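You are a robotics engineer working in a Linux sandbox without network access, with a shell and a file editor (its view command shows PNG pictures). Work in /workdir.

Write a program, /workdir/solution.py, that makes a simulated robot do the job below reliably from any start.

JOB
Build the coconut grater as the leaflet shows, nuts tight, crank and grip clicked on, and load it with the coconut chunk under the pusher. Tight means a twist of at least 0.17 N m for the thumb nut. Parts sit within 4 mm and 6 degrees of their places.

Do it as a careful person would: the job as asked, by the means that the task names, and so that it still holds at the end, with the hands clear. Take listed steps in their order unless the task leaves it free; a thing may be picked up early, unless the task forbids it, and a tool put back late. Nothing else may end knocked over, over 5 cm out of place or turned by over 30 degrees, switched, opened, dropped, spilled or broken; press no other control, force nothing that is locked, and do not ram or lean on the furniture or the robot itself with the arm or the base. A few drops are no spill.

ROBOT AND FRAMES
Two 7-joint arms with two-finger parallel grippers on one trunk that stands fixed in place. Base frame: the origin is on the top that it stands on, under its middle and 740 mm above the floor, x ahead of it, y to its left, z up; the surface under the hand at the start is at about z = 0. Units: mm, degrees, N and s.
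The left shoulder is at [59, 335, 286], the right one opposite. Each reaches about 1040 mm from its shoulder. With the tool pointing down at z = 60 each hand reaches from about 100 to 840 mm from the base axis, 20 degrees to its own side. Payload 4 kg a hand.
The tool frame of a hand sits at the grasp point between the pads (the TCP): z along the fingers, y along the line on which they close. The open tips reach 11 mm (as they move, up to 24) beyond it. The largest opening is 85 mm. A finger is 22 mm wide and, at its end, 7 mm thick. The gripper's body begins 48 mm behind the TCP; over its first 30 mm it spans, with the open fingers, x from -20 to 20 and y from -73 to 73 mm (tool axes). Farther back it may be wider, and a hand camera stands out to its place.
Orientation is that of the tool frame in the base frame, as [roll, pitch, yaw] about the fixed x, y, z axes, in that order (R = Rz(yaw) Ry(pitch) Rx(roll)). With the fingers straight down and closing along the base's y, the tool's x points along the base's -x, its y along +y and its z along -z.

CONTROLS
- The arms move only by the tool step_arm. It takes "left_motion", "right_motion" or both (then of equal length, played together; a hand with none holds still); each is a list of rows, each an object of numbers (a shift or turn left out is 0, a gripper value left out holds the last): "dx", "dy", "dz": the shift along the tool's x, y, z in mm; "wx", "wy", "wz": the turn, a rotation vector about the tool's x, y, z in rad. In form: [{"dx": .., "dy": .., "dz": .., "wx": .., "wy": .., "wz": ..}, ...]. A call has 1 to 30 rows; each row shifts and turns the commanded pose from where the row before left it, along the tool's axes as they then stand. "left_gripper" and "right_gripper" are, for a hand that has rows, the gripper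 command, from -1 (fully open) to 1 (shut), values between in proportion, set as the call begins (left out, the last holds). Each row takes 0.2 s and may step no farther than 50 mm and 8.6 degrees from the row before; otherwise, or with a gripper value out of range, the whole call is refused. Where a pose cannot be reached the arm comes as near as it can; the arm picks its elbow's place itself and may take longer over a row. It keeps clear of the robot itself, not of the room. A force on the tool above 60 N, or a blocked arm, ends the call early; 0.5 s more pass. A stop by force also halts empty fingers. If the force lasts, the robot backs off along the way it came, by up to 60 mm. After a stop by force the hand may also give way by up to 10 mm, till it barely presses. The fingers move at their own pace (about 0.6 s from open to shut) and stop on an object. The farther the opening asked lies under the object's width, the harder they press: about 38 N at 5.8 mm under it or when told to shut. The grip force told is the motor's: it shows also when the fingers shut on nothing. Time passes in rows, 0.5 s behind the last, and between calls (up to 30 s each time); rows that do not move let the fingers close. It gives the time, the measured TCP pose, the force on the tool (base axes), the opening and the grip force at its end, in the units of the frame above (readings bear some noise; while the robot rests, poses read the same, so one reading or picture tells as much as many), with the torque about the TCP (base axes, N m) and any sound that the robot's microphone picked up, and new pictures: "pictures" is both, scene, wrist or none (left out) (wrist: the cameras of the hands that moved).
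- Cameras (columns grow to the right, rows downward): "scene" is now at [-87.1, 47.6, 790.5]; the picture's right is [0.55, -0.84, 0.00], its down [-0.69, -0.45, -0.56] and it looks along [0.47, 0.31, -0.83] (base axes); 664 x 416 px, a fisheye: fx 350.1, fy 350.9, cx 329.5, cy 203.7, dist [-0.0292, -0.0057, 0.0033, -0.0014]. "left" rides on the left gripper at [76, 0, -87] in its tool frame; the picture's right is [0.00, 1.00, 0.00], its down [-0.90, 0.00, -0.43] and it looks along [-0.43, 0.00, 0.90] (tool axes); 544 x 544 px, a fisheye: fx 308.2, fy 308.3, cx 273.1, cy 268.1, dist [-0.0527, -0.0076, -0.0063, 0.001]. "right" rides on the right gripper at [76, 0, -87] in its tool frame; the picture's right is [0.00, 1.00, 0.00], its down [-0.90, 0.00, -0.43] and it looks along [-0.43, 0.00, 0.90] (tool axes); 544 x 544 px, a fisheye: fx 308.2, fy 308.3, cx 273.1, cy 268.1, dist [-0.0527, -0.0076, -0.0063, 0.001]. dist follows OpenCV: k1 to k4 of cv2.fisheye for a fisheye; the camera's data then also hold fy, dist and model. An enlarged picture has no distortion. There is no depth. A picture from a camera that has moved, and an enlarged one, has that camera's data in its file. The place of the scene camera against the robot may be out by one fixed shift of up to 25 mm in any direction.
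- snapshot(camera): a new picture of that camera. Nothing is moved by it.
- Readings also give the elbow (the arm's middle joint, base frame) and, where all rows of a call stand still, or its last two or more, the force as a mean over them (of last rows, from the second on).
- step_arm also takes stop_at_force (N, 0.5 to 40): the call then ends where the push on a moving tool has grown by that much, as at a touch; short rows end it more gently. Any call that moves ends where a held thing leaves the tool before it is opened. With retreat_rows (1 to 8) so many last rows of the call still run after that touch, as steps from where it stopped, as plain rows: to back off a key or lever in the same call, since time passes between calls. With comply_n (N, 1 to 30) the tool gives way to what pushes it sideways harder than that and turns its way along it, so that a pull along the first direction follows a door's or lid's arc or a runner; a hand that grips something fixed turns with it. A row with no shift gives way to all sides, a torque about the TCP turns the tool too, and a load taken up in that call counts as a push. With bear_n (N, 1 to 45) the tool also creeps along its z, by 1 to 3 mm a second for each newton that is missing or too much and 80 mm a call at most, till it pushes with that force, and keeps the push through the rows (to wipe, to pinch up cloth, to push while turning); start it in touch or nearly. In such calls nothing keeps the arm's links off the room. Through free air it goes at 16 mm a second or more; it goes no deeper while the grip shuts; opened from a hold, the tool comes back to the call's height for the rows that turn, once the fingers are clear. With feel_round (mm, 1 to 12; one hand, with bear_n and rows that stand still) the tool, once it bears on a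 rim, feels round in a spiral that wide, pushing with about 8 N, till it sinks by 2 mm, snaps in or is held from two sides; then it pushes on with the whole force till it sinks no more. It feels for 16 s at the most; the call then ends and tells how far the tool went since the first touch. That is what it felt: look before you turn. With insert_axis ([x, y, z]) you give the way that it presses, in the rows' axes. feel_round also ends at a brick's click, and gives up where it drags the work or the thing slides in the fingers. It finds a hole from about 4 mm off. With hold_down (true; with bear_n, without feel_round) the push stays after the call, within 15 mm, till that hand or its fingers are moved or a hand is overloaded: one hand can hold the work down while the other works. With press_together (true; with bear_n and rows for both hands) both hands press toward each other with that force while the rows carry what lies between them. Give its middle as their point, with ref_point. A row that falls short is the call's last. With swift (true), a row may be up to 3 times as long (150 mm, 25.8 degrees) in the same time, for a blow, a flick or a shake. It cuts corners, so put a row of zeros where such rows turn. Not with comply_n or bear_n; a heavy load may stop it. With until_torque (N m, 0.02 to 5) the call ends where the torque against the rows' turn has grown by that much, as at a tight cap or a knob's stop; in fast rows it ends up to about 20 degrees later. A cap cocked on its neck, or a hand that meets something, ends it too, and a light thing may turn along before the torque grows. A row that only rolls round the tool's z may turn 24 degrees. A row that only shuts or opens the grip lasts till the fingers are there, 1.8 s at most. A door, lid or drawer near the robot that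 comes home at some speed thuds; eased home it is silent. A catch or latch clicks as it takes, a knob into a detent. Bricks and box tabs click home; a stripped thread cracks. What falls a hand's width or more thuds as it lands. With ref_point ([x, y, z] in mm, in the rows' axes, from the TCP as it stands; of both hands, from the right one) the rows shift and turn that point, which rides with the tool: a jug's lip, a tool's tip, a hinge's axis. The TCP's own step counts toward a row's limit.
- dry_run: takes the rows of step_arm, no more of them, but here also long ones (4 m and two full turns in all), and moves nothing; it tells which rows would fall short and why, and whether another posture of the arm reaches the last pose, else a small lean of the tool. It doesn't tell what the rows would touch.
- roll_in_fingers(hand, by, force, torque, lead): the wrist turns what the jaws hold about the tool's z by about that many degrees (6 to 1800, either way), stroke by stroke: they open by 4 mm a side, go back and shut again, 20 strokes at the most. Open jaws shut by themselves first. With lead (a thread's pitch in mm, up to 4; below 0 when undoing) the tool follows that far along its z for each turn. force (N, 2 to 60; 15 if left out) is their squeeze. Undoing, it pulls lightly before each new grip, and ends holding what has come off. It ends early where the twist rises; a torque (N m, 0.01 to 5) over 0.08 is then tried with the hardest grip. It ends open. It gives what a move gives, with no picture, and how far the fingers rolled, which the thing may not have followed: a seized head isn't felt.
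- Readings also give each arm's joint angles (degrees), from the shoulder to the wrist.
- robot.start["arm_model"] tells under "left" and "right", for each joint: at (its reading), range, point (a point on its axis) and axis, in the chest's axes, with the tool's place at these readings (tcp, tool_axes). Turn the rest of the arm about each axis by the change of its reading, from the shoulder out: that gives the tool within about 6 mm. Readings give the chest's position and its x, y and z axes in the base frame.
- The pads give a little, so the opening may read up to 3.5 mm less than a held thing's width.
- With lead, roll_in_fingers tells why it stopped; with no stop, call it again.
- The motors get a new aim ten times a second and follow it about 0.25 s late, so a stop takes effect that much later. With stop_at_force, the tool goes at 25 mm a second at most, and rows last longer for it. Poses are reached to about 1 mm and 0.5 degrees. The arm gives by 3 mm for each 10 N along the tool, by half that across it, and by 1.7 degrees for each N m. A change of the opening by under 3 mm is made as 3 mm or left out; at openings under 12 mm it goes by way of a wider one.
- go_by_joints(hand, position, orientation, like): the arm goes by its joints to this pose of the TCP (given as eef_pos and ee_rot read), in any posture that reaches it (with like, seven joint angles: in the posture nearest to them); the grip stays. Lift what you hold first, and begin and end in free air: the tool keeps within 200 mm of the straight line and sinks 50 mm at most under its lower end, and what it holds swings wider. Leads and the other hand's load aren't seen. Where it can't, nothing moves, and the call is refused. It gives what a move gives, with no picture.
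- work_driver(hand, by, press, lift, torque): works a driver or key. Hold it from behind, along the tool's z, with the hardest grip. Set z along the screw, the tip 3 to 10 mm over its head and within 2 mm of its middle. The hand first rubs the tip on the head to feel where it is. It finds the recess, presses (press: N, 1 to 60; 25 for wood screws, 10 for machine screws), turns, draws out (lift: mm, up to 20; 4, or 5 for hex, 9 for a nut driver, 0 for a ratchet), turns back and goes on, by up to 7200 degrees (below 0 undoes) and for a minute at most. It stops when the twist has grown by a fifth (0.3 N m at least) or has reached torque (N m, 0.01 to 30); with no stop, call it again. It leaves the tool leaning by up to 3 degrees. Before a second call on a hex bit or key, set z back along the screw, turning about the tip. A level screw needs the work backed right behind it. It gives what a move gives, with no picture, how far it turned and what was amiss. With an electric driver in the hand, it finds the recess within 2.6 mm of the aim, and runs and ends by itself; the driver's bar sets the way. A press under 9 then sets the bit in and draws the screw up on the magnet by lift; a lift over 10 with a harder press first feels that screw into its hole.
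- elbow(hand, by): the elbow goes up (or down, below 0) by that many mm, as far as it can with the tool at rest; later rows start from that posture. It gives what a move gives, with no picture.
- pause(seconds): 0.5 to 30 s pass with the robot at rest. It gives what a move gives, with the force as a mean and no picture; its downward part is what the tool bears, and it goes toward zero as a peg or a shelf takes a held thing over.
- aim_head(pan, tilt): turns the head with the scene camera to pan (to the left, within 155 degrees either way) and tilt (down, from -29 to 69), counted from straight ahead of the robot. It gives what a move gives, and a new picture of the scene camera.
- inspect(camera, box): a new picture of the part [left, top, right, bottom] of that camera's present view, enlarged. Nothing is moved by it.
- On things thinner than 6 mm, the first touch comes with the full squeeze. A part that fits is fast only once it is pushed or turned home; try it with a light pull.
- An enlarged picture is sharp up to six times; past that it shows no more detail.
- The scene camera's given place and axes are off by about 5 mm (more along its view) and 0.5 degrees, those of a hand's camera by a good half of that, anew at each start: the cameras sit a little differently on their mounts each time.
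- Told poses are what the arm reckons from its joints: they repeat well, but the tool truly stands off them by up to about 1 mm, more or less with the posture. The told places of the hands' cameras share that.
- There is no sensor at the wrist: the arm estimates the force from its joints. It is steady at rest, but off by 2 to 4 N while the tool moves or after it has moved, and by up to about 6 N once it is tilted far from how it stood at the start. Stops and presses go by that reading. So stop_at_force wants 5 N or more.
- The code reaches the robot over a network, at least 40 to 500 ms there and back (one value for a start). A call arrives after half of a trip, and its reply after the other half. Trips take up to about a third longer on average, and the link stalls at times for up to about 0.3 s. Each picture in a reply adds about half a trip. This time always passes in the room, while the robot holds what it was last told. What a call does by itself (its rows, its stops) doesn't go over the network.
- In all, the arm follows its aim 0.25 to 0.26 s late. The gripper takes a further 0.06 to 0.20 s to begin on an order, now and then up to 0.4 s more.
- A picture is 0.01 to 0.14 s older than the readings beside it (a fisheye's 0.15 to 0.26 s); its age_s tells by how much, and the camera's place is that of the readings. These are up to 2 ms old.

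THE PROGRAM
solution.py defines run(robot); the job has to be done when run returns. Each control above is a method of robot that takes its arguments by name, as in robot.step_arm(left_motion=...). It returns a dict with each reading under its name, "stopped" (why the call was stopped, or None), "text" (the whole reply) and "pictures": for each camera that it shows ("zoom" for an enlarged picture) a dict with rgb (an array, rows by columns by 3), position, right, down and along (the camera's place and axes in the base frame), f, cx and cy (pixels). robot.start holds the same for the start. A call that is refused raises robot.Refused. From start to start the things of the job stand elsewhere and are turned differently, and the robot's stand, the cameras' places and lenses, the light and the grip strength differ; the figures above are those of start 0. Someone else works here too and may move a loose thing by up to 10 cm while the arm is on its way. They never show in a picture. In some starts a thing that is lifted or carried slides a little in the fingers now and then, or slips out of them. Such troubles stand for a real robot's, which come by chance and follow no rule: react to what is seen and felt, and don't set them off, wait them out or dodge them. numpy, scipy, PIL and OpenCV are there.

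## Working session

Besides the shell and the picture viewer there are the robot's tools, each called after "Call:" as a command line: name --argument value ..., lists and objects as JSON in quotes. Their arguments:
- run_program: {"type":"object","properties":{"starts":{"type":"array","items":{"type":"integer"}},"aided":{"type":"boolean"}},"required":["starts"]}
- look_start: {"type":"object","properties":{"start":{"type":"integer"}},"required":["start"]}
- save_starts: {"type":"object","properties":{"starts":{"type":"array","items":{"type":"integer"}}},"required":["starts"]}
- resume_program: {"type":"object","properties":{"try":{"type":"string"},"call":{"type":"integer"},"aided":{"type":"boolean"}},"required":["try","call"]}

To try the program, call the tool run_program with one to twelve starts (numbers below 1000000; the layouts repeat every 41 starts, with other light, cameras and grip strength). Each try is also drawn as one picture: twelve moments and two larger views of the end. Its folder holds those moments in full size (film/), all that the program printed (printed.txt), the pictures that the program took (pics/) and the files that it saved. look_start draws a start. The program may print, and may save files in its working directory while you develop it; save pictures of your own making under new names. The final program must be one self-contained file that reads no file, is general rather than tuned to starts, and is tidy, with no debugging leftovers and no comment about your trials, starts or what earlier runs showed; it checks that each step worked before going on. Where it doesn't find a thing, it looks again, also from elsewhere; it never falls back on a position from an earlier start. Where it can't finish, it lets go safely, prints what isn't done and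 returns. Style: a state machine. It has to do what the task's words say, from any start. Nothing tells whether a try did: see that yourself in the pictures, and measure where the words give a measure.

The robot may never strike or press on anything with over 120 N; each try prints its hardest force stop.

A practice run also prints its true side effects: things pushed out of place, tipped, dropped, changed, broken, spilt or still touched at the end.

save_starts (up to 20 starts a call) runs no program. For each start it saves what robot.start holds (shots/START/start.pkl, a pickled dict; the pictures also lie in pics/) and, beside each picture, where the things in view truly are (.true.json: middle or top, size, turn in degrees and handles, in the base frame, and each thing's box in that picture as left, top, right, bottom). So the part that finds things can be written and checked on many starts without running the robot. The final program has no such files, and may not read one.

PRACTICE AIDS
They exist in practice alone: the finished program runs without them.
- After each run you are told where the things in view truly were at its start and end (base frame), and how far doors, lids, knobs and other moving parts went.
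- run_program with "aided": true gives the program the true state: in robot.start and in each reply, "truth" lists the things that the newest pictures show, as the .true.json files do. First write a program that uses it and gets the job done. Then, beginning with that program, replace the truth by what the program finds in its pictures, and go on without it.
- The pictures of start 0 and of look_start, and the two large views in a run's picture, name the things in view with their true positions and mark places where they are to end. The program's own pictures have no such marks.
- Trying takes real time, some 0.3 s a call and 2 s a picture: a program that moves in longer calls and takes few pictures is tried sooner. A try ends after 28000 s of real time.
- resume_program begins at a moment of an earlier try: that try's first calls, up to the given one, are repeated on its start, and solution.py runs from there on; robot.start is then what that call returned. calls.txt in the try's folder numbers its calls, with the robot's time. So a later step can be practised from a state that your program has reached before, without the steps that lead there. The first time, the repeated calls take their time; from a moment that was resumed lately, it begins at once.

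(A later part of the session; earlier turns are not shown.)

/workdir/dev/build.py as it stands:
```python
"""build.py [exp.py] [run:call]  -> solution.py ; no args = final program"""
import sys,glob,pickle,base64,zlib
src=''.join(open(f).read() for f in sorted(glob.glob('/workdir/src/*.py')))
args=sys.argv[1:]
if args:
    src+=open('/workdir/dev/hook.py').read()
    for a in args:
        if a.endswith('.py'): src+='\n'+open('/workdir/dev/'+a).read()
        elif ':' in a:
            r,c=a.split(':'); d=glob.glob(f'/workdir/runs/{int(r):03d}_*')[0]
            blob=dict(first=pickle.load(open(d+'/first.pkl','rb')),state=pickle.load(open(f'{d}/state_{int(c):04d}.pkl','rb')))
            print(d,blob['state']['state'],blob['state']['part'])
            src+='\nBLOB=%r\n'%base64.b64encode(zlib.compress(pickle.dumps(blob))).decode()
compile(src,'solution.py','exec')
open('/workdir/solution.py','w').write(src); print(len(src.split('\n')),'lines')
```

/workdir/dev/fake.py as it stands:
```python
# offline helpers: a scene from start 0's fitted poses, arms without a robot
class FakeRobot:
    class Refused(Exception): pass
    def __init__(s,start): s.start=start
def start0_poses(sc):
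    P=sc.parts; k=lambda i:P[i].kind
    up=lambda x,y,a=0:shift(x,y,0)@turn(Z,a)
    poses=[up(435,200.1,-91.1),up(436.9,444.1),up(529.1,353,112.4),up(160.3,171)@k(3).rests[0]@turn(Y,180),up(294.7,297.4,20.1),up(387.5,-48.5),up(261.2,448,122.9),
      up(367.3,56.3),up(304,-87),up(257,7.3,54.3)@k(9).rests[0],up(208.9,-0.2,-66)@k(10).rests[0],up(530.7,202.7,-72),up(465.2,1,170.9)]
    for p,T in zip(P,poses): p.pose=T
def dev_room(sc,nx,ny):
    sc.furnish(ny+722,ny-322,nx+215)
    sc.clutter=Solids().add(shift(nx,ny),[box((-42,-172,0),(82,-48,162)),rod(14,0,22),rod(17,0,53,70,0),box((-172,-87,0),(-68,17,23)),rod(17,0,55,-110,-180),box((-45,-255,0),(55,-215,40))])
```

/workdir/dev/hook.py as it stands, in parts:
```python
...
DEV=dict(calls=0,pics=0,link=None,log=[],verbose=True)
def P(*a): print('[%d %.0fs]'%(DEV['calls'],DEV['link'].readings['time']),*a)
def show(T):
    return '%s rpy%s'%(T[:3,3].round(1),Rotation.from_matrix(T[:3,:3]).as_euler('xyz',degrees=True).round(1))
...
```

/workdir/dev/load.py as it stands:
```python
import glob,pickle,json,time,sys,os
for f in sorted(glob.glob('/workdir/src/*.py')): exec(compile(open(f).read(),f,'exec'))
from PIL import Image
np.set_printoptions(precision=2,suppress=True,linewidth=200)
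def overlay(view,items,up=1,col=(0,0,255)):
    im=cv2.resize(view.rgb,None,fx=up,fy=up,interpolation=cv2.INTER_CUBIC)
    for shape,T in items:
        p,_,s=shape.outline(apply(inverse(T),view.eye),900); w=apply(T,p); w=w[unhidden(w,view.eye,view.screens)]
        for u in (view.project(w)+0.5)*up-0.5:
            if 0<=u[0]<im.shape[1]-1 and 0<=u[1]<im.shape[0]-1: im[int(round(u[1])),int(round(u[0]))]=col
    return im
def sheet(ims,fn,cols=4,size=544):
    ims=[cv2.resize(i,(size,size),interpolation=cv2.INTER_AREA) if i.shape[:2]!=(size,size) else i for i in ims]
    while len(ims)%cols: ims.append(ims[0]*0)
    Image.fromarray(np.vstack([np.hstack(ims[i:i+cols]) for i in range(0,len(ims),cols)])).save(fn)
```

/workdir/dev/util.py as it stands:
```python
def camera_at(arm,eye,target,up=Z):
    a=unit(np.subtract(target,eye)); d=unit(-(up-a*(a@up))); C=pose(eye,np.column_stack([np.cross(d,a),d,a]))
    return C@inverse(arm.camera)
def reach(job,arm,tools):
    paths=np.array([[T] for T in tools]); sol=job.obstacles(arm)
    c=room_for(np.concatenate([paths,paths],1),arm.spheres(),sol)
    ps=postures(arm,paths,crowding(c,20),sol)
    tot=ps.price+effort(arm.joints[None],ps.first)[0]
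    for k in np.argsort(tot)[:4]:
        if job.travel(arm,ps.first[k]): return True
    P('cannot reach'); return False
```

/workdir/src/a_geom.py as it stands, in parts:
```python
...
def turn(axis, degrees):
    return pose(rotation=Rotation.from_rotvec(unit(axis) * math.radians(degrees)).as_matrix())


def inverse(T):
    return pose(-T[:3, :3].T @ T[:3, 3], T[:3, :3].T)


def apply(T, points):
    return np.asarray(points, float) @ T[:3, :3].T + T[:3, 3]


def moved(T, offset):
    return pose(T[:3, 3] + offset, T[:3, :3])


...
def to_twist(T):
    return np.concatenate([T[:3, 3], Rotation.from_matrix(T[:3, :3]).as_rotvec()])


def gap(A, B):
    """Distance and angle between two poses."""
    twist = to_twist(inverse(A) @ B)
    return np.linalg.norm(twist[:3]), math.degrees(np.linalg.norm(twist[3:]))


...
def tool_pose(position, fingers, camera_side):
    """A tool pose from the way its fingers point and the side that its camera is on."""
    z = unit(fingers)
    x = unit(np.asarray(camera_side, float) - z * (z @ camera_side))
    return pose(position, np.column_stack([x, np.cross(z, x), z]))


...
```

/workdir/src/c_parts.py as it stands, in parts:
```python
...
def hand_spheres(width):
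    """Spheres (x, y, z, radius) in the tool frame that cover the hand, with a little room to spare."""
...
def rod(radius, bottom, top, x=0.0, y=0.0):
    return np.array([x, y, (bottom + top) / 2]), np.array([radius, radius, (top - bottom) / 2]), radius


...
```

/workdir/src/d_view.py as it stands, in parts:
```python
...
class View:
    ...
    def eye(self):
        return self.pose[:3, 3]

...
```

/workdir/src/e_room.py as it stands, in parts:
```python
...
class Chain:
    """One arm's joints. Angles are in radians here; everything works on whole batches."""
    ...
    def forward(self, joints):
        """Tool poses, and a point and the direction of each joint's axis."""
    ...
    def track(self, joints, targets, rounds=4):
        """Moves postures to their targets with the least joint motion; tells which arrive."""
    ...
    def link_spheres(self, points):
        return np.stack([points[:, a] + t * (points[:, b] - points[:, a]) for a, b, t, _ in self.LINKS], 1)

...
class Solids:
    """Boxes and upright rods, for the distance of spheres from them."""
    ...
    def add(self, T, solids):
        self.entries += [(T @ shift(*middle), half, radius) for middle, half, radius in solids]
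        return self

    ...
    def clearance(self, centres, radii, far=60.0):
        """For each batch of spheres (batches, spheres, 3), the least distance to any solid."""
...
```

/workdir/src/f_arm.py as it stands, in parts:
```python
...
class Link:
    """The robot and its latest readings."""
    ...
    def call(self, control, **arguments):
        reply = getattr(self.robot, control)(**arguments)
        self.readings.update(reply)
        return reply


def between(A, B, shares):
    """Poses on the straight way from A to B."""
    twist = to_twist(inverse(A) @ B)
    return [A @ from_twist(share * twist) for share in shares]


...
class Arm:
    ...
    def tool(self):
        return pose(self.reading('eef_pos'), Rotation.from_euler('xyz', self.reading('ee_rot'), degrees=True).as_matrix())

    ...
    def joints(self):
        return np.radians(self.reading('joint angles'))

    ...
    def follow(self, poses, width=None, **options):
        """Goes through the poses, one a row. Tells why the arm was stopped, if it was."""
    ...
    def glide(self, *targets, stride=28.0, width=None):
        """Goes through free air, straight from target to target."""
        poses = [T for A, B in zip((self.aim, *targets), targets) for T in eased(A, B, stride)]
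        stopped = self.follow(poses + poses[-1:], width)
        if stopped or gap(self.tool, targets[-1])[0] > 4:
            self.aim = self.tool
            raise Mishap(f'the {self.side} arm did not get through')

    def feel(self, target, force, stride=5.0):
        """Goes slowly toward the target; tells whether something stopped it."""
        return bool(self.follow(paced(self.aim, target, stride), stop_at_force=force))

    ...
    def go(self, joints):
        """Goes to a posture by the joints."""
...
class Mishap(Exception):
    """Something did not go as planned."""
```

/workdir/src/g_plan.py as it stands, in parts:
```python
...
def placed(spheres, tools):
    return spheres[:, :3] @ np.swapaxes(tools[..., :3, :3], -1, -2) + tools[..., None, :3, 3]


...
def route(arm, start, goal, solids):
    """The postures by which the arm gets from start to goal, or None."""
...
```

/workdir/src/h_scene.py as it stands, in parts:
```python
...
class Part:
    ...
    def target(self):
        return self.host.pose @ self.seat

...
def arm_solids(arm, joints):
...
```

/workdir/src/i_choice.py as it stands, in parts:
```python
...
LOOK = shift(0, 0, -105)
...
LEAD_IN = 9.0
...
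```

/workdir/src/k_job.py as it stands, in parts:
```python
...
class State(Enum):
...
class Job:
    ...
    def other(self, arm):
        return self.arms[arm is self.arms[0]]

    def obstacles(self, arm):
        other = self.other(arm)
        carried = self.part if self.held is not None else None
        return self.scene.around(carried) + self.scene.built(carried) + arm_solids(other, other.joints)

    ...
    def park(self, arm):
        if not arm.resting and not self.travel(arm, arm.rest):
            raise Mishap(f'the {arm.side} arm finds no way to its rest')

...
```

```bash
cd /workdir; head -8 runs/018_start0/printed.txt | cut -c1-700
```

```text
[221 414s] start a -30.3 [0.1 1.6 1. ] tq -0.15 31.3 [('base', [435.0, 199.0, 23.0], -91.0), ('hood', [434.0, 159.0, 190.0], -95.0), (' nut', [379.0, 165.0, 171.0], 174.0)]
[222 426s]    roll_in_fingers {'hand': 'left', 'by': 58, 'torque': 0.26, 'lead': 1, 'force': 15} pos [379.0, 163.3, 196.5] [-179.9, -0.4, 16.1] F [-0.6, 1.9, -2.0] w 37.3 ['fingers rolled: 2.0', 'strokes: 2', 'stopped: the twist at the wrist rose to the torque asked for']
['stopped', 'text', 'time', 'left_eef_pos', 'left_ee_rot', 'left_wrist_force', 'left_mean force', 'left_wrist_torque', 'left_grip_width', 'left_grip_force', 'left_joint angles', 'left_elbow', 'right_eef_pos', 'right_ee_rot', 'right_wrist_force', 'right_mean force', 'right_wrist_torque', 'right_grip_width', 'right_grip_force', 'right_joint angles', 'right_elbow', 'chest position', 'chest axes', 'head pan, tilt', 'fingers rolled', 'strokes', 'truth', 'pictures']
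[223 426s] 0 a -18.0 [-0.6  1.9 -2. ] tq -0.13 37.3 [('base', [435.0, 199.0, 23.0], -91.0), ('hood', [434.0, 159.0, 190.0], -94.0), (' nut', [378.0, 164.0, 171.0], 162.0)]
[225 440s]    roll_in_fingers {'hand': 'left', 'by': 58, 'torque': 0.26, 'lead': 1, 'force': 15} pos [378.2, 163.2, 196.7] [-179.8, -0.3, 9.9] F [1.7, 2.2, -1.4] w 37.3 ['fingers rolled: 11.0', 'strokes: 2', 'stopped: the twist at the wrist rose to the torque asked for']
[226 440s] 1 a -11.8 [ 1.7  2.2 -1.4] tq -0.13 37.3 [('base', [435.0, 199.0, 23.0], -91.0), ('hood', [434.0, 159.0, 190.0], -94.0), (' nut', [378.0, 164.0, 171.0], 157.0)]
[228 454s]    roll_in_fingers {'hand': 'left', 'by': 58, 'torque': 0.26, 'lead': 1, 'force': 15} pos [378.2, 164.0, 196.8] [-180.0, -0.5, 5.8] F [-0.5, 1.0, 1.2] w 37.3 ['fingers rolled: 11.0', 'strokes: 2', 'stopped: the twist at the wrist rose to the torque asked for']
[229 454s] 2 a -7.7 [-0.5  1.   1.2] tq -0.26 37.3 [('base', [435.0, 199.0, 23.0], -91.0), ('hood', [434.0, 159.0, 190.0], -96.0), (' nut', [379.0, 165.0, 171.0], 154.0)]
```

```bash
cd /workdir; python3 - <<'E'
import re
for l in open('runs/016_start0/printed.txt'):
    m=re.match(r"\[\d+ \d+s\] (\S+) a (\S+) .* tq (\S+) (\S+) .*'hood', \[.*?\], (\S+)\).*\], (\S+)\)\]",l)
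    if m: print(m.groups(), float(m[6])-float(m[5]))
E
grep -n "s3[06] \|end h" runs/015_start0/printed.txt | cut -c1-260
```

```text
('open', '-29.9', '-0.09', '31.5', '-95.0', '170.0') 265.0
('shut', '-29.9', '-0.08', '23.7', '-93.0', '171.0') 264.0
('-26', '-26.4', '-0.06', '23.7', '-96.0', '168.0') 264.0
('-18', '-18.5', '0.05', '23.9', '-96.0', '162.0') 258.0
('-10', '-10.6', '0.07', '23.9', '-96.0', '156.0') 252.0
('-2', '-2.7', '0.14', '24.4', '-96.0', '153.0') 249.0
('6', '5.5', '0.01', '24.8', '-96.0', '152.0') 248.0
('14', '13.7', '-0.12', '24.8', '-96.0', '152.0') 248.0
('22', '21.7', '-0.08', '23.9', '-94.0', '154.0') 248.0
('30', '29.2', '0.21', '23.9', '-97.0', '151.0') 248.0
('open', '-29.9', '-0.22', '31.3', '-96.0', '152.0') 248.0
('shut', '-30.0', '-0.21', '24.8', '-95.0', '153.0') 248.0
('-26', '-26.6', '-0.01', '24.8', '-96.0', '151.0') 247.0
('-18', '-18.0', '-0.05', '24.8', '-96.0', '151.0') 247.0
('-10', '-10.6', '-0.10', '23.9', '-96.0', '151.0') 247.0
('-2', '-2.7', '0.31', '24.4', '-96.0', '150.0') 246.0
('6', '5.4', '0.08', '24.8', '-96.0', '149.0') 245.0
('14', '13.7', '-0.04', '24.8', '-96.0', '148.0') 244.0
('22', '21.6', '-0.16', '24.4', '-96.0', '149.0') 245.0
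('30', '29.6', '0.05', '23.7', '-96.0', '148.0') 244.0
36:[197 383s] s30 h 5.1 a -30.3 [-1.7  1.   1. ] [-0.2 -0.1 -0.2] 31.3 {'green grater base': ([435.0, 199.0, 23.0], -91.0, 0), 'feed hood': ([435.0, 159.0, 190.0], -94.0, 0), 'thumb nut': ([379.0, 164.0, 172.0], -139.0, 0)}
43:[210 406s] s36 h 5.2 a -30.5 [-3.6  2.3  0.8] [-0.4 -0.4 -0.1] 31.3 {'green grater base': ([435.0, 199.0, 23.0], -91.0, 0), 'feed hood': ([435.0, 158.0, 190.0], -94.0, 0), 'thumb nut': ([379.0, 163.0, 171.0], -138.0, 0)}
50:[220 424s] end h 4.2 a 12.1 [-1.1  2.  -0.7] [-0.3  0.  -0.2] 24.4 {'green grater base': ([435.0, 199.0, 23.0], -91.0, 0), 'feed hood': ([434.0, 158.0, 190.0], -95.0, 1), 'thumb nut': ([378.0, 163.0, 171.0], 170.0, 1)}
```

```bash
cd /workdir
cat > dev/e8.py <<'E'
def tr(job,*names):
    return [(t['name'][-4:],t.get('centre'),t.get('yaw'),t.get('tilt')) for t in job.link.readings.get('truth',[]) if any(n in t['name'] for n in names) and t['centre'][2]>20]
class DevJob(Job):
    def resumed(self,st):
        DEV['verbose']=False; DEV['calls']=239
        arm=self.arm; eye=self.other(arm); arm.aim=arm.tool; eye.aim=eye.tool
        self.held=None; arm.load=np.zeros((0,4)); self.part.pose=self.part.target; self.part.fitted=True
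        arm.glide(arm.aim@turn(Z,28)); arm.glide(arm.aim@LOOK)
        self.park(eye)
        return State.CHOOSE
    def insert(self):
        part, arm = self.part, self.arm
        if part.fastening!='screws': return super().insert()
        home=part.target@self.plan.turned@inverse(self.held)
        at=lambda a,h:moved(home@turn(Z,a),h*Z)
        arm.glide(at(-30,part.travel+LEAD_IN))
        arm.feel(at(-30,2),7,2.5); h=arm.tool[2,3]-home[2,3]; P('h',h)
        if h>8: raise Mishap('missed')
        h-=1.5
        arm.follow([at(a,h) for a in (-30,-30,-20,-10,0,10,20,30)])
        stops=0
        for k in range(55):
            arm.follow([at(a,h) for a in(30,10,-10,-30)] if not stops else [arm.aim]+between(arm.aim,at(-30,h),(1/3,2/3,1)),32)
            if k<34: arm.follow([at(a,h) for a in(-30,-10,10,30)],21.5); continue
            if stops==2:
                arm.follow([at(a,h) for a in(-30,-20,-10,0,10,20,30)],0); break
            st=arm.follow([at(a,h) for a in(-30,-20,-10,0,10,20,30)],0,until_torque=0.22)
            stops=stops+1 if st else 0
            self.link.call('snapshot',camera=arm.side)
            P(k,bool(st),'a %.1f'%np.degrees(to_twist(inverse(home)@arm.tool)[5]),tr(self,'thumb','hood'))
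        self.link.call('snapshot',camera=arm.side); P(tr(self,'thumb','hood','base'))
        arm.follow([arm.aim]+between(arm.aim,at(0,h),(1/2,1)),32)
        return State.RELEASE
DEV['stop']=lambda job,st: job.part is job.scene.parts[9] and st is State.INSERT
E
python3 dev/build.py fake.py util.py e8.py 15:220
```

```text
/workdir/runs/015_start0 FINISH 7
1557 lines
```

Call:
resume_program --try "runs/018_start0" --call 233 --aided true

```text
start 0: the program ran to its end; ended at 510 s after 3 calls; force stops 0; side effects: none; picture: runs/019_start0/film.png
truly, at the start (base frame, mm): green grater base middle [435.0, 199.0, 23.0], turned -91.0 degrees; white catch bowl middle [437.0, 444.0, 21.0], turned -155.0 degrees; square post middle [529.0, 353.0, 51.0], turned 112.0 degrees; lock pin middle [160.0, 156.0, 9.0], turned 180.0 degrees; drum cradle middle [295.0, 297.0, 35.0], turned 20.0 degrees; grater drum middle [388.0, -48.0, 46.0], turned 17.0 degrees; feed hood middle [261.0, 448.0, 39.0], turned 123.0 degrees; coconut chunk middle [531.0, 202.0, 12.0], turned -72.0 degrees; wooden pusher middle [465.0, 2.0, 35.0], turned 171.0 degrees; thumb nut middle [304.0, -87.0, 12.0], turned -47.0 degrees; thumb nut middle [367.0, 57.0, 12.0], turned -145.0 degrees; grater crank middle [289.0, 26.0, 11.0], turned 54.0 degrees; crank grip middle [188.0, -9.0, 11.0], turned 24.0 degrees; brass top nut middle [380.0, -170.0, 11.0], turned -90.0 degrees; rusty cone middle [450.0, -170.0, 26.0], turned -90.0 degrees; scrap tin middle [260.0, -205.0, 11.0], turned -90.0 degrees
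truly, at the end (base frame, mm): green grater base middle [435.0, 199.0, 23.0], turned -91.0 degrees; white catch bowl middle [436.0, 233.0, 37.0], turned -6.0 degrees; square post middle [434.0, 160.0, 67.0], turned 87.0 degrees; lock pin middle [425.0, 159.0, 32.0], turned -91.0 degrees; drum cradle middle [434.0, 160.0, 136.0], turned -95.0 degrees; grater drum middle [433.0, 147.0, 151.0], turned 174.0 degrees; feed hood middle [434.0, 159.0, 190.0], turned -95.0 degrees; coconut chunk middle [531.0, 202.0, 12.0], turned -72.0 degrees; wooden pusher middle [465.0, 2.0, 35.0], turned 171.0 degrees; thumb nut middle [304.0, -87.0, 12.0], turned -47.0 degrees; thumb nut middle [378.0, 165.0, 171.0], turned 154.0 degrees; grater crank middle [289.0, 26.0, 11.0], turned 54.0 degrees; crank grip middle [188.0, -9.0, 11.0], turned 24.0 degrees; coconut grater leaflet middle [673.0, 203.0, 133.0], turned -90.0 degrees; rusty cone middle [450.0, -170.0, 26.0], turned -90.0 degrees; brass top nut middle [380.0, -170.0, 11.0], turned -90.0 degrees
[242 510s]   go right dq 123 t 6.4 off 96.3 [ 84. -25. -18. 100.  55.  93. -87.] stopped (right hand): the arm was blocked (forearm on something outside); the commanded pose is now the measured one
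Traceback (most recent call last):
  File "solution.py", line 1489, in run
    if hasattr(job,'resumed'): st=job.resumed(st) or st
                                  ~~~~~~~~~~~^^^^
  File "solution.py", line 1529, in resumed
    self.park(eye)
    ~~~~~~~~~^^^^^
  File "solution.py", line 1306, in park
    if not arm.resting and not self.travel(arm, arm.rest):
                               ~~~~~~~~~~~^^^^^^^^^^^^^^^
  File "solution.py", line 1303, in travel
    return way is not None and all(arm.go(posture) for posture in way)
                               ~~~^^^^^^^^^^^^^^^^^^^^^^^^^^^^^^^^^^^^
  File "solution.py", line 1303, in <genexpr>
    return way is not None and all(arm.go(posture) for posture in way)
                                   ~~~~~~^^^^^^^^^
  File "solution.py", line 913, in go
    raise Mishap(f'the {self.side} arm was stopped on its way')
<run_path>.Mishap: the right arm was stopped on its way

[242 510s] end; cpu 0 s
```

```bash
cd /workdir; grep -v "  step" runs/019_start0/printed.txt | cut -c1-220; tail -2 runs/019_start0/calls.txt
```

```text
[242 510s]   go right dq 123 t 6.4 off 96.3 [ 84. -25. -18. 100.  55.  93. -87.] stopped (right hand): the arm was blocked (forearm on something outside); the commanded pose is now the measured one
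Traceback (most recent call last):
  File "solution.py", line 1489, in run
    if hasattr(job,'resumed'): st=job.resumed(st) or st
                                  ~~~~~~~~~~~^^^^
  File "solution.py", line 1529, in resumed
    self.park(eye)
    ~~~~~~~~~^^^^^
  File "solution.py", line 1306, in park
    if not arm.resting and not self.travel(arm, arm.rest):
                               ~~~~~~~~~~~^^^^^^^^^^^^^^^
  File "solution.py", line 1303, in travel
    return way is not None and all(arm.go(posture) for posture in way)
                               ~~~^^^^^^^^^^^^^^^^^^^^^^^^^^^^^^^^^^^^
  File "solution.py", line 1303, in <genexpr>
    return way is not None and all(arm.go(posture) for posture in way)
                                   ~~~~~~^^^^^^^^^
  File "solution.py", line 913, in go
    raise Mishap(f'the {self.side} arm was stopped on its way')
<run_path>.Mishap: the right arm was stopped on its way

[242 510s] end; cpu 0 s
235 504.0 s step_arm
236 510.4 s go_by_joints
```

```bash
cd /workdir; grep -n "go \|right" runs/013_start0/printed.txt | head; cat > dev/t12.py <<'E'
exec(open('/workdir/dev/load.py').read()); exec(open('/workdir/dev/fake.py').read())
first=pickle.load(open('/workdir/runs/013_start0/first.pkl','rb'))
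ch=Chain(first,'right')
q=np.radians([[84,-25,-18,100,55,93,-87]])
T,p,_=ch.forward(q); print(T[0,:3,3]); print(p[0]); print(ch.link_spheres(p)[0])
arm=Arm(Link(FakeRobot(first)),'right'); print(np.degrees(arm.rest))
E
python3 dev/t12.py; ls runs/019_start0/film
```

```text
[ 240.33 -136.18  598.52]
[[  60.   -330.1   157.3 ]
 [  65.29 -330.65  285.6 ]
 [  62.41 -419.82  476.28]
 [  46.84 -509.39  666.12]
 [  -2.35 -312.7   715.  ]
 [ -24.2  -212.18  740.06]
 [ 118.83 -171.02  663.44]]
[[  56.99 -411.08  456.83]
 [  52.38 -455.77  551.96]
 [  46.84 -509.39  666.12]
 [  29.08 -435.09  684.61]
 [  11.32 -360.78  703.09]
 [  -6.44 -286.48  721.58]
 [ -24.2  -212.18  740.06]
 [  25.86 -197.77  713.25]
 [  75.92 -183.37  686.43]]
[-12. -52.  -0.  98. -35.  58.  -0.]
00_412s.png
01_412s.png
02_440s.png
03_440s.png
04_440s.png
05_468s.png
06_468s.png
07_497s.png
08_497s.png
09_497s.png
10_510s.png
11_510s.png
```

View /workdir/runs/019_start0/film.png

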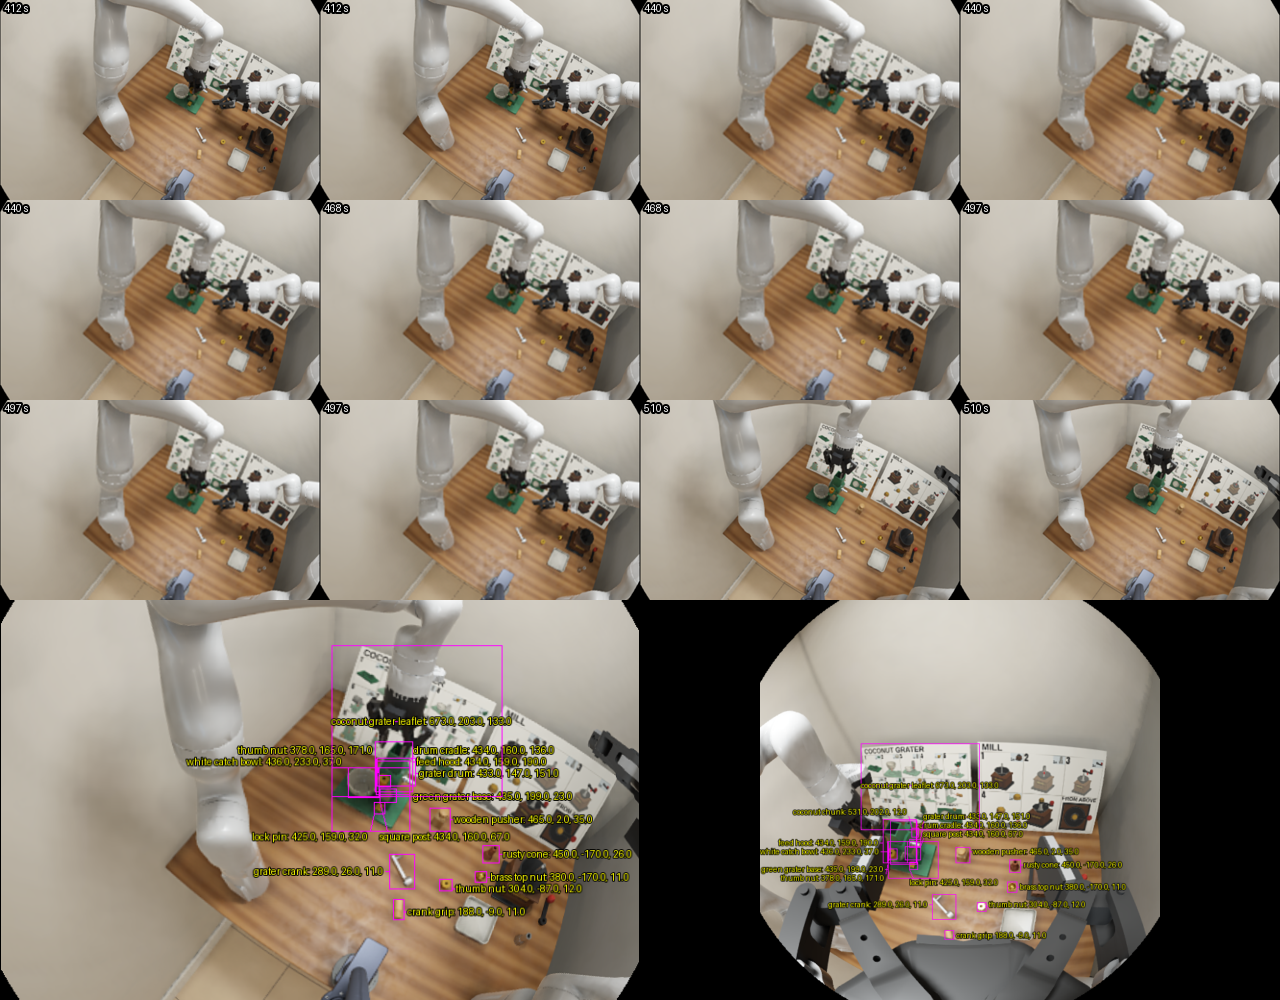

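```bash
cd /workdir; head -5 runs/019_start0/calls.txt; ls runs/013_start0/ runs/013_start0/pics | head -40; sed -n 117,124p runs/019_start0/calls.txt; cat runs/013_start0/pics/*zoom.json | head -30
```

```text
1 8.8 s go_by_joints
2 8.8 s inspect
3 16.4 s go_by_joints
4 16.6 s inspect
5 20.0 s go_by_joints
runs/013_start0/:
S122_above.jpg
S124_13.jpg
S126_felt.jpg
S128_bear.jpg
S130_turned.jpg
S132_pulled.jpg
calls.txt
film
film.png
first.pkl
home.pkl
pics
printed.txt
solution.py
state_0124.pkl

runs/013_start0/pics:
151_zoom.json
151_zoom.png
156_zoom.json
156_zoom.png
158_zoom.json
158_zoom.png
160_zoom.json
160_zoom.png
162_zoom.json
162_zoom.png
164_zoom.json
164_zoom.png
167_zoom.json
167_zoom.png
117 246.5 s go_by_joints
118 246.6 s inspect
119 250.9 s go_by_joints
120 252.5 s step_arm
121 255.3 s step_arm
122 255.4 s inspect
123 256.8 s step_arm
124 256.9 s inspect
{"position": [436.1, 160.1, 364.1], "right": [-0.0227, -0.9997, 0.0002], "down": [-0.9023, 0.0205, 0.4307], "along": [-0.4307, 0.0095, -0.9025], "f": 290.8, "cx": 273.3, "cy": 404.4, "age_s": 0.193}{"position": [377.9, -68.3, 240.2], "right": [-1.0, -0.0031, -0.001], "down": [-0.0019, 0.2902, 0.957], "along": [-0.0026, 0.957, -0.2902], "f": 1481.3, "cx": 272.5, "cy": 231.7, "age_s": 0.2}{"position": [377.9, -68.3, 240.2], "right": [-1.0, -0.0031, -0.0011], "down": [-0.002, 0.2902, 0.957], "along": [-0.0026, 0.957, -0.2902], "f": 1481.3, "cx": 272.5, "cy": 231.7, "age_s": 0.21}{"position": [377.9, -68.3, 240.2], "right": [-1.0, -0.0032, -0.0011], "down": [-0.002, 0.2902, 0.957], "along": [-0.0026, 0.957, -0.2902], "f": 1479.5, "cx": 277.4, "cy": 232.1, "age_s": 0.222}{"position": [377.9, -68.3, 240.3], "right": [-1.0, -0.0031, -0.0012], "down": [-0.0021, 0.2902, 0.957], "along": [-0.0026, 0.957, -0.2902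], "f": 1479.5, "cx": 277.4, "cy": 232.1, "age_s": 0.22}{"position": [377.9, -68.3, 240.3], "right": [-1.0, -0.0031, -0.0012], "down": [-0.0021, 0.2902, 0.957], "along": [-0.0026, 0.957, -0.2902], "f": 1479.5, "cx": 277.4, "cy": 232.1, "age_s": 0.212}{"position": [377.9, -68.3, 240.2], "right": [-1.0, -0.0032, -0.001], "down": [-0.0019, 0.2902, 0.957], "along": [-0.0027, 0.957, -0.2902], "f": 1481.3, "cx": 272.5, "cy": 231.7, "age_s": 0.21}
```

```bash
cd /workdir; cat > dev/e9.py <<'E'
class DevJob(Job):
    def resumed(self,st):
        eye=self.other(self.arm); self.held=None
        P(np.degrees(eye.joints),np.degrees(self.arm.joints),show(eye.tool))
        way=route(eye,eye.joints,eye.rest,self.obstacles(eye)); P(np.degrees(way))
        pickle.dump(self.link.readings['right_joint angles'],open('q.pkl','wb'))
        return State.DONE
E
python3 dev/build.py fake.py util.py e9.py 15:220
```

```text
/workdir/runs/015_start0 FINISH 7
1530 lines
```

Call:
resume_program --try "runs/018_start0" --call 233

```text
start 0: the program ran to its end; ended at 499 s after 0 calls; force stops 0; side effects: none; picture: runs/020_start0/film.png
truly, at the start (base frame, mm): green grater base middle [435.0, 199.0, 23.0], turned -91.0 degrees; white catch bowl middle [437.0, 444.0, 21.0], turned -155.0 degrees; square post middle [529.0, 353.0, 51.0], turned 112.0 degrees; lock pin middle [160.0, 156.0, 9.0], turned 180.0 degrees; drum cradle middle [295.0, 297.0, 35.0], turned 20.0 degrees; grater drum middle [388.0, -48.0, 46.0], turned 17.0 degrees; feed hood middle [261.0, 448.0, 39.0], turned 123.0 degrees; coconut chunk middle [531.0, 202.0, 12.0], turned -72.0 degrees; wooden pusher middle [465.0, 2.0, 35.0], turned 171.0 degrees; thumb nut middle [304.0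, -87.0, 12.0], turned -47.0 degrees; thumb nut middle [367.0, 57.0, 12.0], turned -145.0 degrees; grater crank middle [289.0, 26.0, 11.0], turned 54.0 degrees; crank grip middle [188.0, -9.0, 11.0], turned 24.0 degrees; brass top nut middle [380.0, -170.0, 11.0], turned -90.0 degrees; rusty cone middle [450.0, -170.0, 26.0], turned -90.0 degrees; scrap tin middle [260.0, -205.0, 11.0], turned -90.0 degrees
truly, at the end (base frame, mm): green grater base middle [435.0, 199.0, 23.0], turned -91.0 degrees; white catch bowl middle [436.0, 233.0, 37.0], turned -6.0 degrees; square post middle [434.0, 160.0, 67.0], turned 87.0 degrees; lock pin middle [425.0, 159.0, 32.0], turned -91.0 degrees; drum cradle middle [434.0, 160.0, 136.0], turned -95.0 degrees; grater drum middle [433.0, 147.0, 151.0], turned 174.0 degrees; feed hood middle [434.0, 159.0, 190.0], turned -95.0 degrees; coconut chunk middle [531.0, 202.0, 12.0], turned -72.0 degrees; wooden pusher middle [465.0, 2.0, 35.0], turned 171.0 degrees; thumb nut middle [304.0, -87.0, 12.0], turned -47.0 degrees; thumb nut middle [378.0, 165.0, 171.0], turned 154.0 degrees; grater crank middle [289.0, 26.0, 11.0], turned 54.0 degrees; crank grip middle [188.0, -9.0, 11.0], turned 24.0 degrees; coconut grater leaflet middle [673.0, 203.0, 133.0], turned -90.0 degrees; brass top nut middle [380.0, -170.0, 11.0], turned -90.0 degrees; rusty cone middle [450.0, -170.0, 26.0], turned -90.0 degrees
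[220 499s] [ 10.4  21.2 -18.7 118.2 -67.3  38.2 -62.3] [ 50.9  15.1  29.  112.8  -9.   53.7 -44.7] [377.6  47.9 238.1] rpy[-179.9   47.6  -89.7]
[220 499s] [[-12. -52.  -0.  98. -35.  58.  -0.]]
[220 499s] end; cpu 0 s
```

```bash
cd /workdir
cat > dev/t12.py <<'E'
exec(open('/workdir/dev/load.py').read()); exec(open('/workdir/dev/fake.py').read())
first=pickle.load(open('/workdir/runs/013_start0/first.pkl','rb'))
L=Link(FakeRobot(first)); arm=Arm(L,'right'); left=Arm(L,'left'); ch=arm.chain
a=np.radians([10.4,21.2,-18.7,118.2,-67.3,38.2,-62.3]); b=arm.rest
ql=np.radians([[50.9,15.1,29.,112.8,-9.,53.7,-44.7]]); Tl=left.chain.forward(ql)[0][0]@turn(Z,7)@LOOK
ql=left.chain.track(ql,Tl[None],10)[0][0]
sol=arm_solids(left,ql)
s=np.linspace(0,1,13)[:,None]; T,p,_=ch.forward(a+s*(b-a)); w=T[:,:3,3]
sp=hand_spheres(85)
print(np.column_stack([w,np.linalg.norm(w-(w[0]+s*(w[-1]-w[0])),axis=1),sol.clearance(placed(sp,T),sp[:,3],300),p[:,5]]).round())
# where was it heading?
c=np.radians([84,-25,-18,100,55,93,-87])
for f in (1.1,1.2,1.3,1.4,1.5,1.6):
    q=a+f*(c-a); T=ch.forward(q[None])[0][0]; print(f,np.degrees(q).round(),gap(T,ch.forward(b[None])[0][0]))
E
python3 dev/t12.py
```

```text
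[[ 377.   47.  237.    0.   47.  378. -181.  446.]
 [ 402.   31.  282.   36.   53.  373. -199.  487.]
 [ 421.   11.  328.   66.   73.  362. -217.  528.]
 [ 433.  -10.  375.   90.   98.  345. -235.  569.]
 [ 439.  -34.  421.  107.  126.  322. -253.  607.]
 [ 437.  -59.  468.  117.  153.  292. -269.  643.]
 [ 429.  -84.  513.  121.  167.  257. -283.  675.]
 [ 415. -109.  556.  118.  183.  216. -295.  703.]
 [ 394. -134.  597.  108.  200.  171. -305.  727.]
 [ 366. -157.  634.   91.  219.  121. -311.  745.]
 [ 333. -179.  668.   67.  242.   69. -313.  758.]
 [ 294. -198.  698.   37.  269.   13. -312.  764.]
 [ 250. -215.  722.    0.  299.  -43. -307.  763.]]
1.1 [ 91. -30. -18.  98.  67.  98. -89.] (np.float64(60.75463042818001), 10.248826105022502)
1.2 [ 99. -34. -18.  96.  79. 104. -92.] (np.float64(27.602536086154803), 4.000487384633997)
1.3 [106. -39. -18.  95.  92. 109. -94.] (np.float64(113.29744643513831), 18.193335141950243)
1.4 [113. -43. -18.  93. 104. 115. -97.] (np.float64(194.91083933226088), 32.84623440943877)
1.5 [121. -48. -18.  91. 116. 120. -99.] (np.float64(270.0660743734962), 47.707856979957626)
1.6 [ 128.  -53.  -18.   89.  128.  126. -102.] (np.float64(337.1171592299627), 62.64309810656728)
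```

```bash
cd /workdir; cat > dev/e9.py <<'E'
class DevJob(Job):
    def resumed(self,st):
        arm=self.arm; eye=self.other(arm); arm.aim=arm.tool; eye.aim=eye.tool
        self.held=None; arm.load=np.zeros((0,4)); self.part.pose=self.part.target; self.part.fitted=True
        arm.glide(arm.aim@turn(Z,7)); arm.glide(arm.aim@LOOK)
        q0=eye.joints; ql=arm.joints
        self.park(arm)
        eye.go(eye.rest)
        eye.go(q0)
        return State.DONE
E
python3 dev/build.py fake.py util.py e9.py 15:220
```

```text
/workdir/runs/015_start0 FINISH 7
1533 lines
```

Call:
resume_program --try "runs/018_start0" --call 233

```text
start 0: the program ran to its end; ended at 503 s after 3 calls; force stops 0; side effects: none; picture: runs/021_start0/film.png
truly, at the start (base frame, mm): green grater base middle [435.0, 199.0, 23.0], turned -91.0 degrees; white catch bowl middle [437.0, 444.0, 21.0], turned -155.0 degrees; square post middle [529.0, 353.0, 51.0], turned 112.0 degrees; lock pin middle [160.0, 156.0, 9.0], turned 180.0 degrees; drum cradle middle [295.0, 297.0, 35.0], turned 20.0 degrees; grater drum middle [388.0, -48.0, 46.0], turned 17.0 degrees; feed hood middle [261.0, 448.0, 39.0], turned 123.0 degrees; coconut chunk middle [531.0, 202.0, 12.0], turned -72.0 degrees; wooden pusher middle [465.0, 2.0, 35.0], turned 171.0 degrees; thumb nut middle [304.0, -87.0, 12.0], turned -47.0 degrees; thumb nut middle [367.0, 57.0, 12.0], turned -145.0 degrees; grater crank middle [289.0, 26.0, 11.0], turned 54.0 degrees; crank grip middle [188.0, -9.0, 11.0], turned 24.0 degrees; brass top nut middle [380.0, -170.0, 11.0], turned -90.0 degrees; rusty cone middle [450.0, -170.0, 26.0], turned -90.0 degrees; scrap tin middle [260.0, -205.0,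 11.0], turned -90.0 degrees
truly, at the end (base frame, mm): green grater base middle [435.0, 199.0, 23.0], turned -91.0 degrees; white catch bowl middle [436.0, 233.0, 37.0], turned -6.0 degrees; square post middle [434.0, 160.0, 67.0], turned 87.0 degrees; lock pin middle [425.0, 159.0, 32.0], turned -91.0 degrees; drum cradle middle [434.0, 160.0, 136.0], turned -95.0 degrees; grater drum middle [433.0, 147.0, 151.0], turned 174.0 degrees; feed hood middle [434.0, 159.0, 190.0], turned -95.0 degrees; coconut chunk middle [531.0, 202.0, 12.0], turned -72.0 degrees; wooden pusher middle [465.0, 2.0, 35.0], turned 171.0 degrees; thumb nut middle [304.0, -87.0, 12.0], turned -47.0 degrees; thumb nut middle [378.0, 165.0, 171.0], turned 154.0 degrees; grater crank middle [289.0, 26.0, 11.0], turned 54.0 degrees; crank grip middle [188.0, -9.0, 11.0], turned 24.0 degrees; brass top nut middle [380.0, -170.0, 11.0], turned -90.0 degrees; rusty cone middle [450.0, -170.0, 26.0], turned -90.0 degrees; coconut grater leaflet middle [673.0, 203.0, 133.0], turned -90.0 degrees
[222 503s] REFUSED go_by_joints it found no way there; nothing moved
Traceback (most recent call last):
  File "solution.py", line 1489, in run
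    if hasattr(job,'resumed'): st=job.resumed(st) or st
                                  ~~~~~~~~~~~^^^^
  File "solution.py", line 1527, in resumed
    self.park(arm)
    ~~~~~~~~~^^^^^
  File "solution.py", line 1307, in park
    raise Mishap(f'the {arm.side} arm finds no way to its rest')
<run_path>.Mishap: the left arm finds no way to its rest

[222 503s] end; cpu 0 s
```

```bash
cd /workdir; cat > dev/e9.py <<'E'
def balls(arm):
    T,p,_=arm.chain.forward(arm.joints[None]); h=hand_spheres(arm.width)
    return np.concatenate([np.column_stack([apply(T[0],h[:,:3]),h[:,3]]),np.column_stack([arm.chain.link_spheres(p)[0],arm.chain.radii])])
def apart(a,b):
    A,B=balls(a),balls(b); d=np.linalg.norm(A[:,None,:3]-B[:,:3],axis=2)-A[:,None,3]-B[:,3]; i,j=np.unravel_index(d.argmin(),d.shape)
    return round(d.min()),int(i-len(A)),int(j-len(B))
class DevJob(Job):
    def resumed(self,st):
        DEV['verbose']=False
        arm=self.arm; eye=self.other(arm); arm.aim=arm.tool; eye.aim=eye.tool
        self.held=None; arm.load=np.zeros((0,4)); self.part.pose=self.part.target; self.part.fitted=True
        arm.glide(arm.aim@turn(Z,7)); arm.glide(arm.aim@LOOK)
        def probe(a,name,extra=''):
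            q=a.joints; ok=a.go(q+np.radians([0,0,0,0,0,0,2])); P(name,a.tool[:3,3],apart(arm,eye),extra,ok,np.degrees(np.abs(a.joints-q).max()).round()); return ok
        for k in range(8):
            if probe(eye,'hands'): break
            eye.glide(moved(eye.aim,(0,-12,0)))
        for k in range(12):
            eye.glide(moved(eye.aim,(0,12,10)))
            if not probe(eye,'closer'): break
        eye.glide(moved(eye.aim,(0,-130,0)))
        self.park(arm)
        col=Solids().add(np.eye(4),[rod(r,b,t,60,330) for r,b,t in ((48,0,230),(56,230,340))])
        reach(self,eye,[tool_pose((260,200,170),-Z,X)])
        for k in range(12):
            eye.glide(moved(eye.aim,(-14,9,0))); B=balls(eye)
            if not probe(eye,'column',col.clearance(B[None,:,:3],B[:,3],300)): break
        return State.DONE
E
python3 dev/build.py fake.py util.py e9.py 15:220
```

```text
/workdir/runs/015_start0 FINISH 7
1551 lines
```

Call:
resume_program --try "runs/018_start0" --call 233

```text
start 0: the program ran to its end; ended at 521 s after 18 calls; force stops 0; side effects: none; picture: runs/022_start0/film.png
truly, at the start (base frame, mm): green grater base middle [435.0, 199.0, 23.0], turned -91.0 degrees; white catch bowl middle [437.0, 444.0, 21.0], turned -155.0 degrees; square post middle [529.0, 353.0, 51.0], turned 112.0 degrees; lock pin middle [160.0, 156.0, 9.0], turned 180.0 degrees; drum cradle middle [295.0, 297.0, 35.0], turned 20.0 degrees; grater drum middle [388.0, -48.0, 46.0], turned 17.0 degrees; feed hood middle [261.0, 448.0, 39.0], turned 123.0 degrees; coconut chunk middle [531.0, 202.0, 12.0], turned -72.0 degrees; wooden pusher middle [465.0, 2.0, 35.0], turned 171.0 degrees; thumb nut middle [304.0, -87.0, 12.0], turned -47.0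 degrees; thumb nut middle [367.0, 57.0, 12.0], turned -145.0 degrees; grater crank middle [289.0, 26.0, 11.0], turned 54.0 degrees; crank grip middle [188.0, -9.0, 11.0], turned 24.0 degrees; brass top nut middle [380.0, -170.0, 11.0], turned -90.0 degrees; rusty cone middle [450.0, -170.0, 26.0], turned -90.0 degrees; scrap tin middle [260.0, -205.0, 11.0], turned -90.0 degrees
truly, at the end (base frame, mm): green grater base middle [435.0, 199.0, 23.0], turned -91.0 degrees; white catch bowl middle [436.0, 233.0, 37.0], turned -6.0 degrees; square post middle [434.0, 160.0, 67.0], turned 87.0 degrees; lock pin middle [425.0, 159.0, 32.0], turned -91.0 degrees; drum cradle middle [434.0, 160.0, 136.0], turned -95.0 degrees; grater drum middle [433.0, 147.0, 151.0], turned 174.0 degrees; feed hood middle [434.0, 159.0, 190.0], turned -95.0 degrees; coconut chunk middle [531.0, 202.0, 12.0], turned -72.0 degrees; wooden pusher middle [465.0, 2.0, 35.0], turned 171.0 degrees; thumb nut middle [304.0, -87.0, 12.0], turned -47.0 degrees; thumb nut middle [378.0, 165.0, 171.0], turned 154.0 degrees; grater crank middle [289.0, 26.0, 11.0], turned 54.0 degrees; crank grip middle [188.0, -9.0, 11.0], turned 24.0 degrees; coconut grater leaflet middle [673.0, 203.0, 133.0], turned -90.0 degrees; rusty cone middle [450.0, -170.0, 26.0], turned -90.0 degrees; brass top nut middle [380.0, -170.0, 11.0], turned -90.0 degrees
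[223 504s] hands [377.5  47.6 237.8] (83, -53, -13)  True 1.0
[225 506s] closer [377.3  59.3 247.5] (69, -53, -13)  True 2.0
[227 508s] closer [376.9  71.  258.2] (55, -53, -13)  True 2.0
[229 511s] closer [376.8  82.6 267.3] (43, -53, -13)  True 2.0
[231 513s] closer [376.5  95.2 278.1] (30, -53, -13)  True 2.0
[233 515s] closer [376.5 106.7 288.3] (20, -53, -13)  True 2.0
[235 518s] closer [377.1 118.8 298. ] (11, -51, -42)  True 2.0
[237 520s] closer [378.5 128.8 306.6] (1, -54, -19)  True 3.0
Traceback (most recent call last):
  File "solution.py", line 1489, in run
    if hasattr(job,'resumed'): st=job.resumed(st) or st
                                  ~~~~~~~~~~~^^^^
  File "solution.py", line 1539, in resumed
    eye.glide(moved(eye.aim,(0,12,10)))
    ~~~~~~~~~^^^^^^^^^^^^^^^^^^^^^^^^^^
  File "solution.py", line 893, in glide
    raise Mishap(f'the {self.side} arm did not get through')
<run_path>.Mishap: the right arm did not get through

[238 521s] end; cpu 0 s
```

```bash
cd /workdir; cat > dev/e9.py <<'E'
class DevJob(Job):
    def resumed(self,st):
        arm=self.arm; eye=self.other(arm); arm.aim=arm.tool; eye.aim=eye.tool
        self.held=None; arm.load=np.zeros((0,4)); self.part.pose=self.part.target; self.part.fitted=True
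        arm.glide(arm.aim@turn(Z,7)); arm.glide(arm.aim@LOOK)
        q=arm.joints; P(np.degrees(q),np.degrees(arm.rest),np.degrees(route(arm,q,arm.rest,self.obstacles(arm))))
        for f in (1,0.95,0.9,0.8,0.6,0.4,0.2):
            P(f,show(arm.chain.forward((q+f*(arm.rest-q))[None])[0][0]))
            if arm.go(q+f*(arm.rest-q)): break
        arm.go(arm.rest)
        q=eye.joints
        eye.go(q+0.5*(eye.rest-q)); eye.go(eye.rest)
        return State.DONE
E
python3 dev/build.py fake.py util.py e9.py 15:220; grep -h "  go \|REFUSED" runs/0{07,11,12}_start0/printed.txt | grep -e "-52\|REF"
```

```text
/workdir/runs/015_start0 FINISH 7
1536 lines
[91 199s] REFUSED go_by_joints it found no way there; nothing moved
[91 199s] REFUSED go_by_joints it found no way there; nothing moved
[91 199s] REFUSED go_by_joints it found no way there; nothing moved
[91 199s] REFUSED go_by_joints it found no way there; nothing moved
[99 212s] REFUSED go_by_joints it found no way there; nothing moved
```

Call:
resume_program --try "runs/018_start0" --call 233

```text
start 0: the program ran to its end; ended at 509 s after 8 calls; force stops 0; side effects: none; picture: runs/023_start0/film.png
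truly, at the start (base frame, mm): green grater base middle [435.0, 199.0, 23.0], turned -91.0 degrees; white catch bowl middle [437.0, 444.0, 21.0], turned -155.0 degrees; square post middle [529.0, 353.0, 51.0], turned 112.0 degrees; lock pin middle [160.0, 156.0, 9.0], turned 180.0 degrees; drum cradle middle [295.0, 297.0, 35.0], turned 20.0 degrees; grater drum middle [388.0, -48.0, 46.0], turned 17.0 degrees; feed hood middle [261.0, 448.0, 39.0], turned 123.0 degrees; coconut chunk middle [531.0, 202.0, 12.0], turned -72.0 degrees; wooden pusher middle [465.0, 2.0, 35.0], turned 171.0 degrees; thumb nut middle [304.0, -87.0, 12.0], turned -47.0 degrees; thumb nut middle [367.0, 57.0, 12.0], turned -145.0 degrees; grater crank middle [289.0, 26.0, 11.0], turned 54.0 degrees; crank grip middle [188.0, -9.0, 11.0], turned 24.0 degrees; brass top nut middle [380.0, -170.0, 11.0], turned -90.0 degrees; rusty cone middle [450.0, -170.0, 26.0], turned -90.0 degrees; scrap tin middle [260.0, -205.0, 11.0], turned -90.0 degrees
truly, at the end (base frame, mm): green grater base middle [435.0, 199.0, 23.0], turned -91.0 degrees; white catch bowl middle [436.0, 233.0, 37.0], turned -6.0 degrees; square post middle [434.0, 160.0, 67.0], turned 87.0 degrees; lock pin middle [425.0, 159.0, 32.0], turned -91.0 degrees; drum cradle middle [434.0, 160.0, 136.0], turned -95.0 degrees; grater drum middle [433.0, 147.0, 151.0], turned 174.0 degrees; feed hood middle [434.0, 159.0, 190.0], turned -95.0 degrees; coconut chunk middle [531.0, 202.0, 12.0], turned -72.0 degrees; wooden pusher middle [465.0, 2.0, 35.0], turned 171.0 degrees; thumb nut middle [304.0, -87.0, 12.0], turned -47.0 degrees; thumb nut middle [378.0, 165.0, 171.0], turned 154.0 degrees; grater crank middle [289.0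, 26.0, 11.0], turned 54.0 degrees; crank grip middle [188.0, -9.0, 11.0], turned 24.0 degrees; brass top nut middle [380.0, -170.0, 11.0], turned -90.0 degrees; rusty cone middle [450.0, -170.0, 26.0], turned -90.0 degrees; coconut grater leaflet middle [673.0, 203.0, 133.0], turned -90.0 degrees
[222 503s] [ 51.2   7.3  27.2 100.3  -3.6  72.4 -43.4] [-12. -52.   0.  98. -35.  58.   0.] [[-12. -52.   0.  98. -35.  58.   0.]]
[222 503s] 1 [249.8 215.1 722.4] rpy[107.7 -64.3  56.6]
[222 503s] REFUSED go_by_joints it found no way there; nothing moved
[222 503s] 0.95 [266.9 224.  708.7] rpy[112.3 -59.9  51.3]
[222 503s] REFUSED go_by_joints it found no way there; nothing moved
[222 503s] 0.9 [283.9 230.5 693.2] rpy[116.2 -55.4  46.9]
[222 503s] REFUSED go_by_joints it found no way there; nothing moved
[222 503s] 0.8 [316.8 236.8 657.3] rpy[122.7 -46.6  40. ]
[222 503s] REFUSED go_by_joints it found no way there; nothing moved
[222 503s] 0.6 [369.5 227.6 570.9] rpy[134.5 -29.8  30.2]
[223 506s]   go left dq 38 t 2.9 off 0.5 [ 13. -28.  11.  99. -23.  64. -18.] 
[224 509s]   go left dq 42 t 3.1 off 54.5 [ 41. -34.  -5.  98.  20.  72. -50.] stopped (left hand): the arm was blocked (upper arm on something outside); the commanded pose is now the measured one
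Traceback (most recent call last):
  File "solution.py", line 1489, in run
    if hasattr(job,'resumed'): st=job.resumed(st) or st
                                  ~~~~~~~~~~~^^^^
  File "solution.py", line 1530, in resumed
    arm.go(arm.rest)
    ~~~~~~^^^^^^^^^^
  File "solution.py", line 913, in go
    raise Mishap(f'the {self.side} arm was stopped on its way')
<run_path>.Mishap: the left arm was stopped on its way

[224 509s] end; cpu 0 s
```

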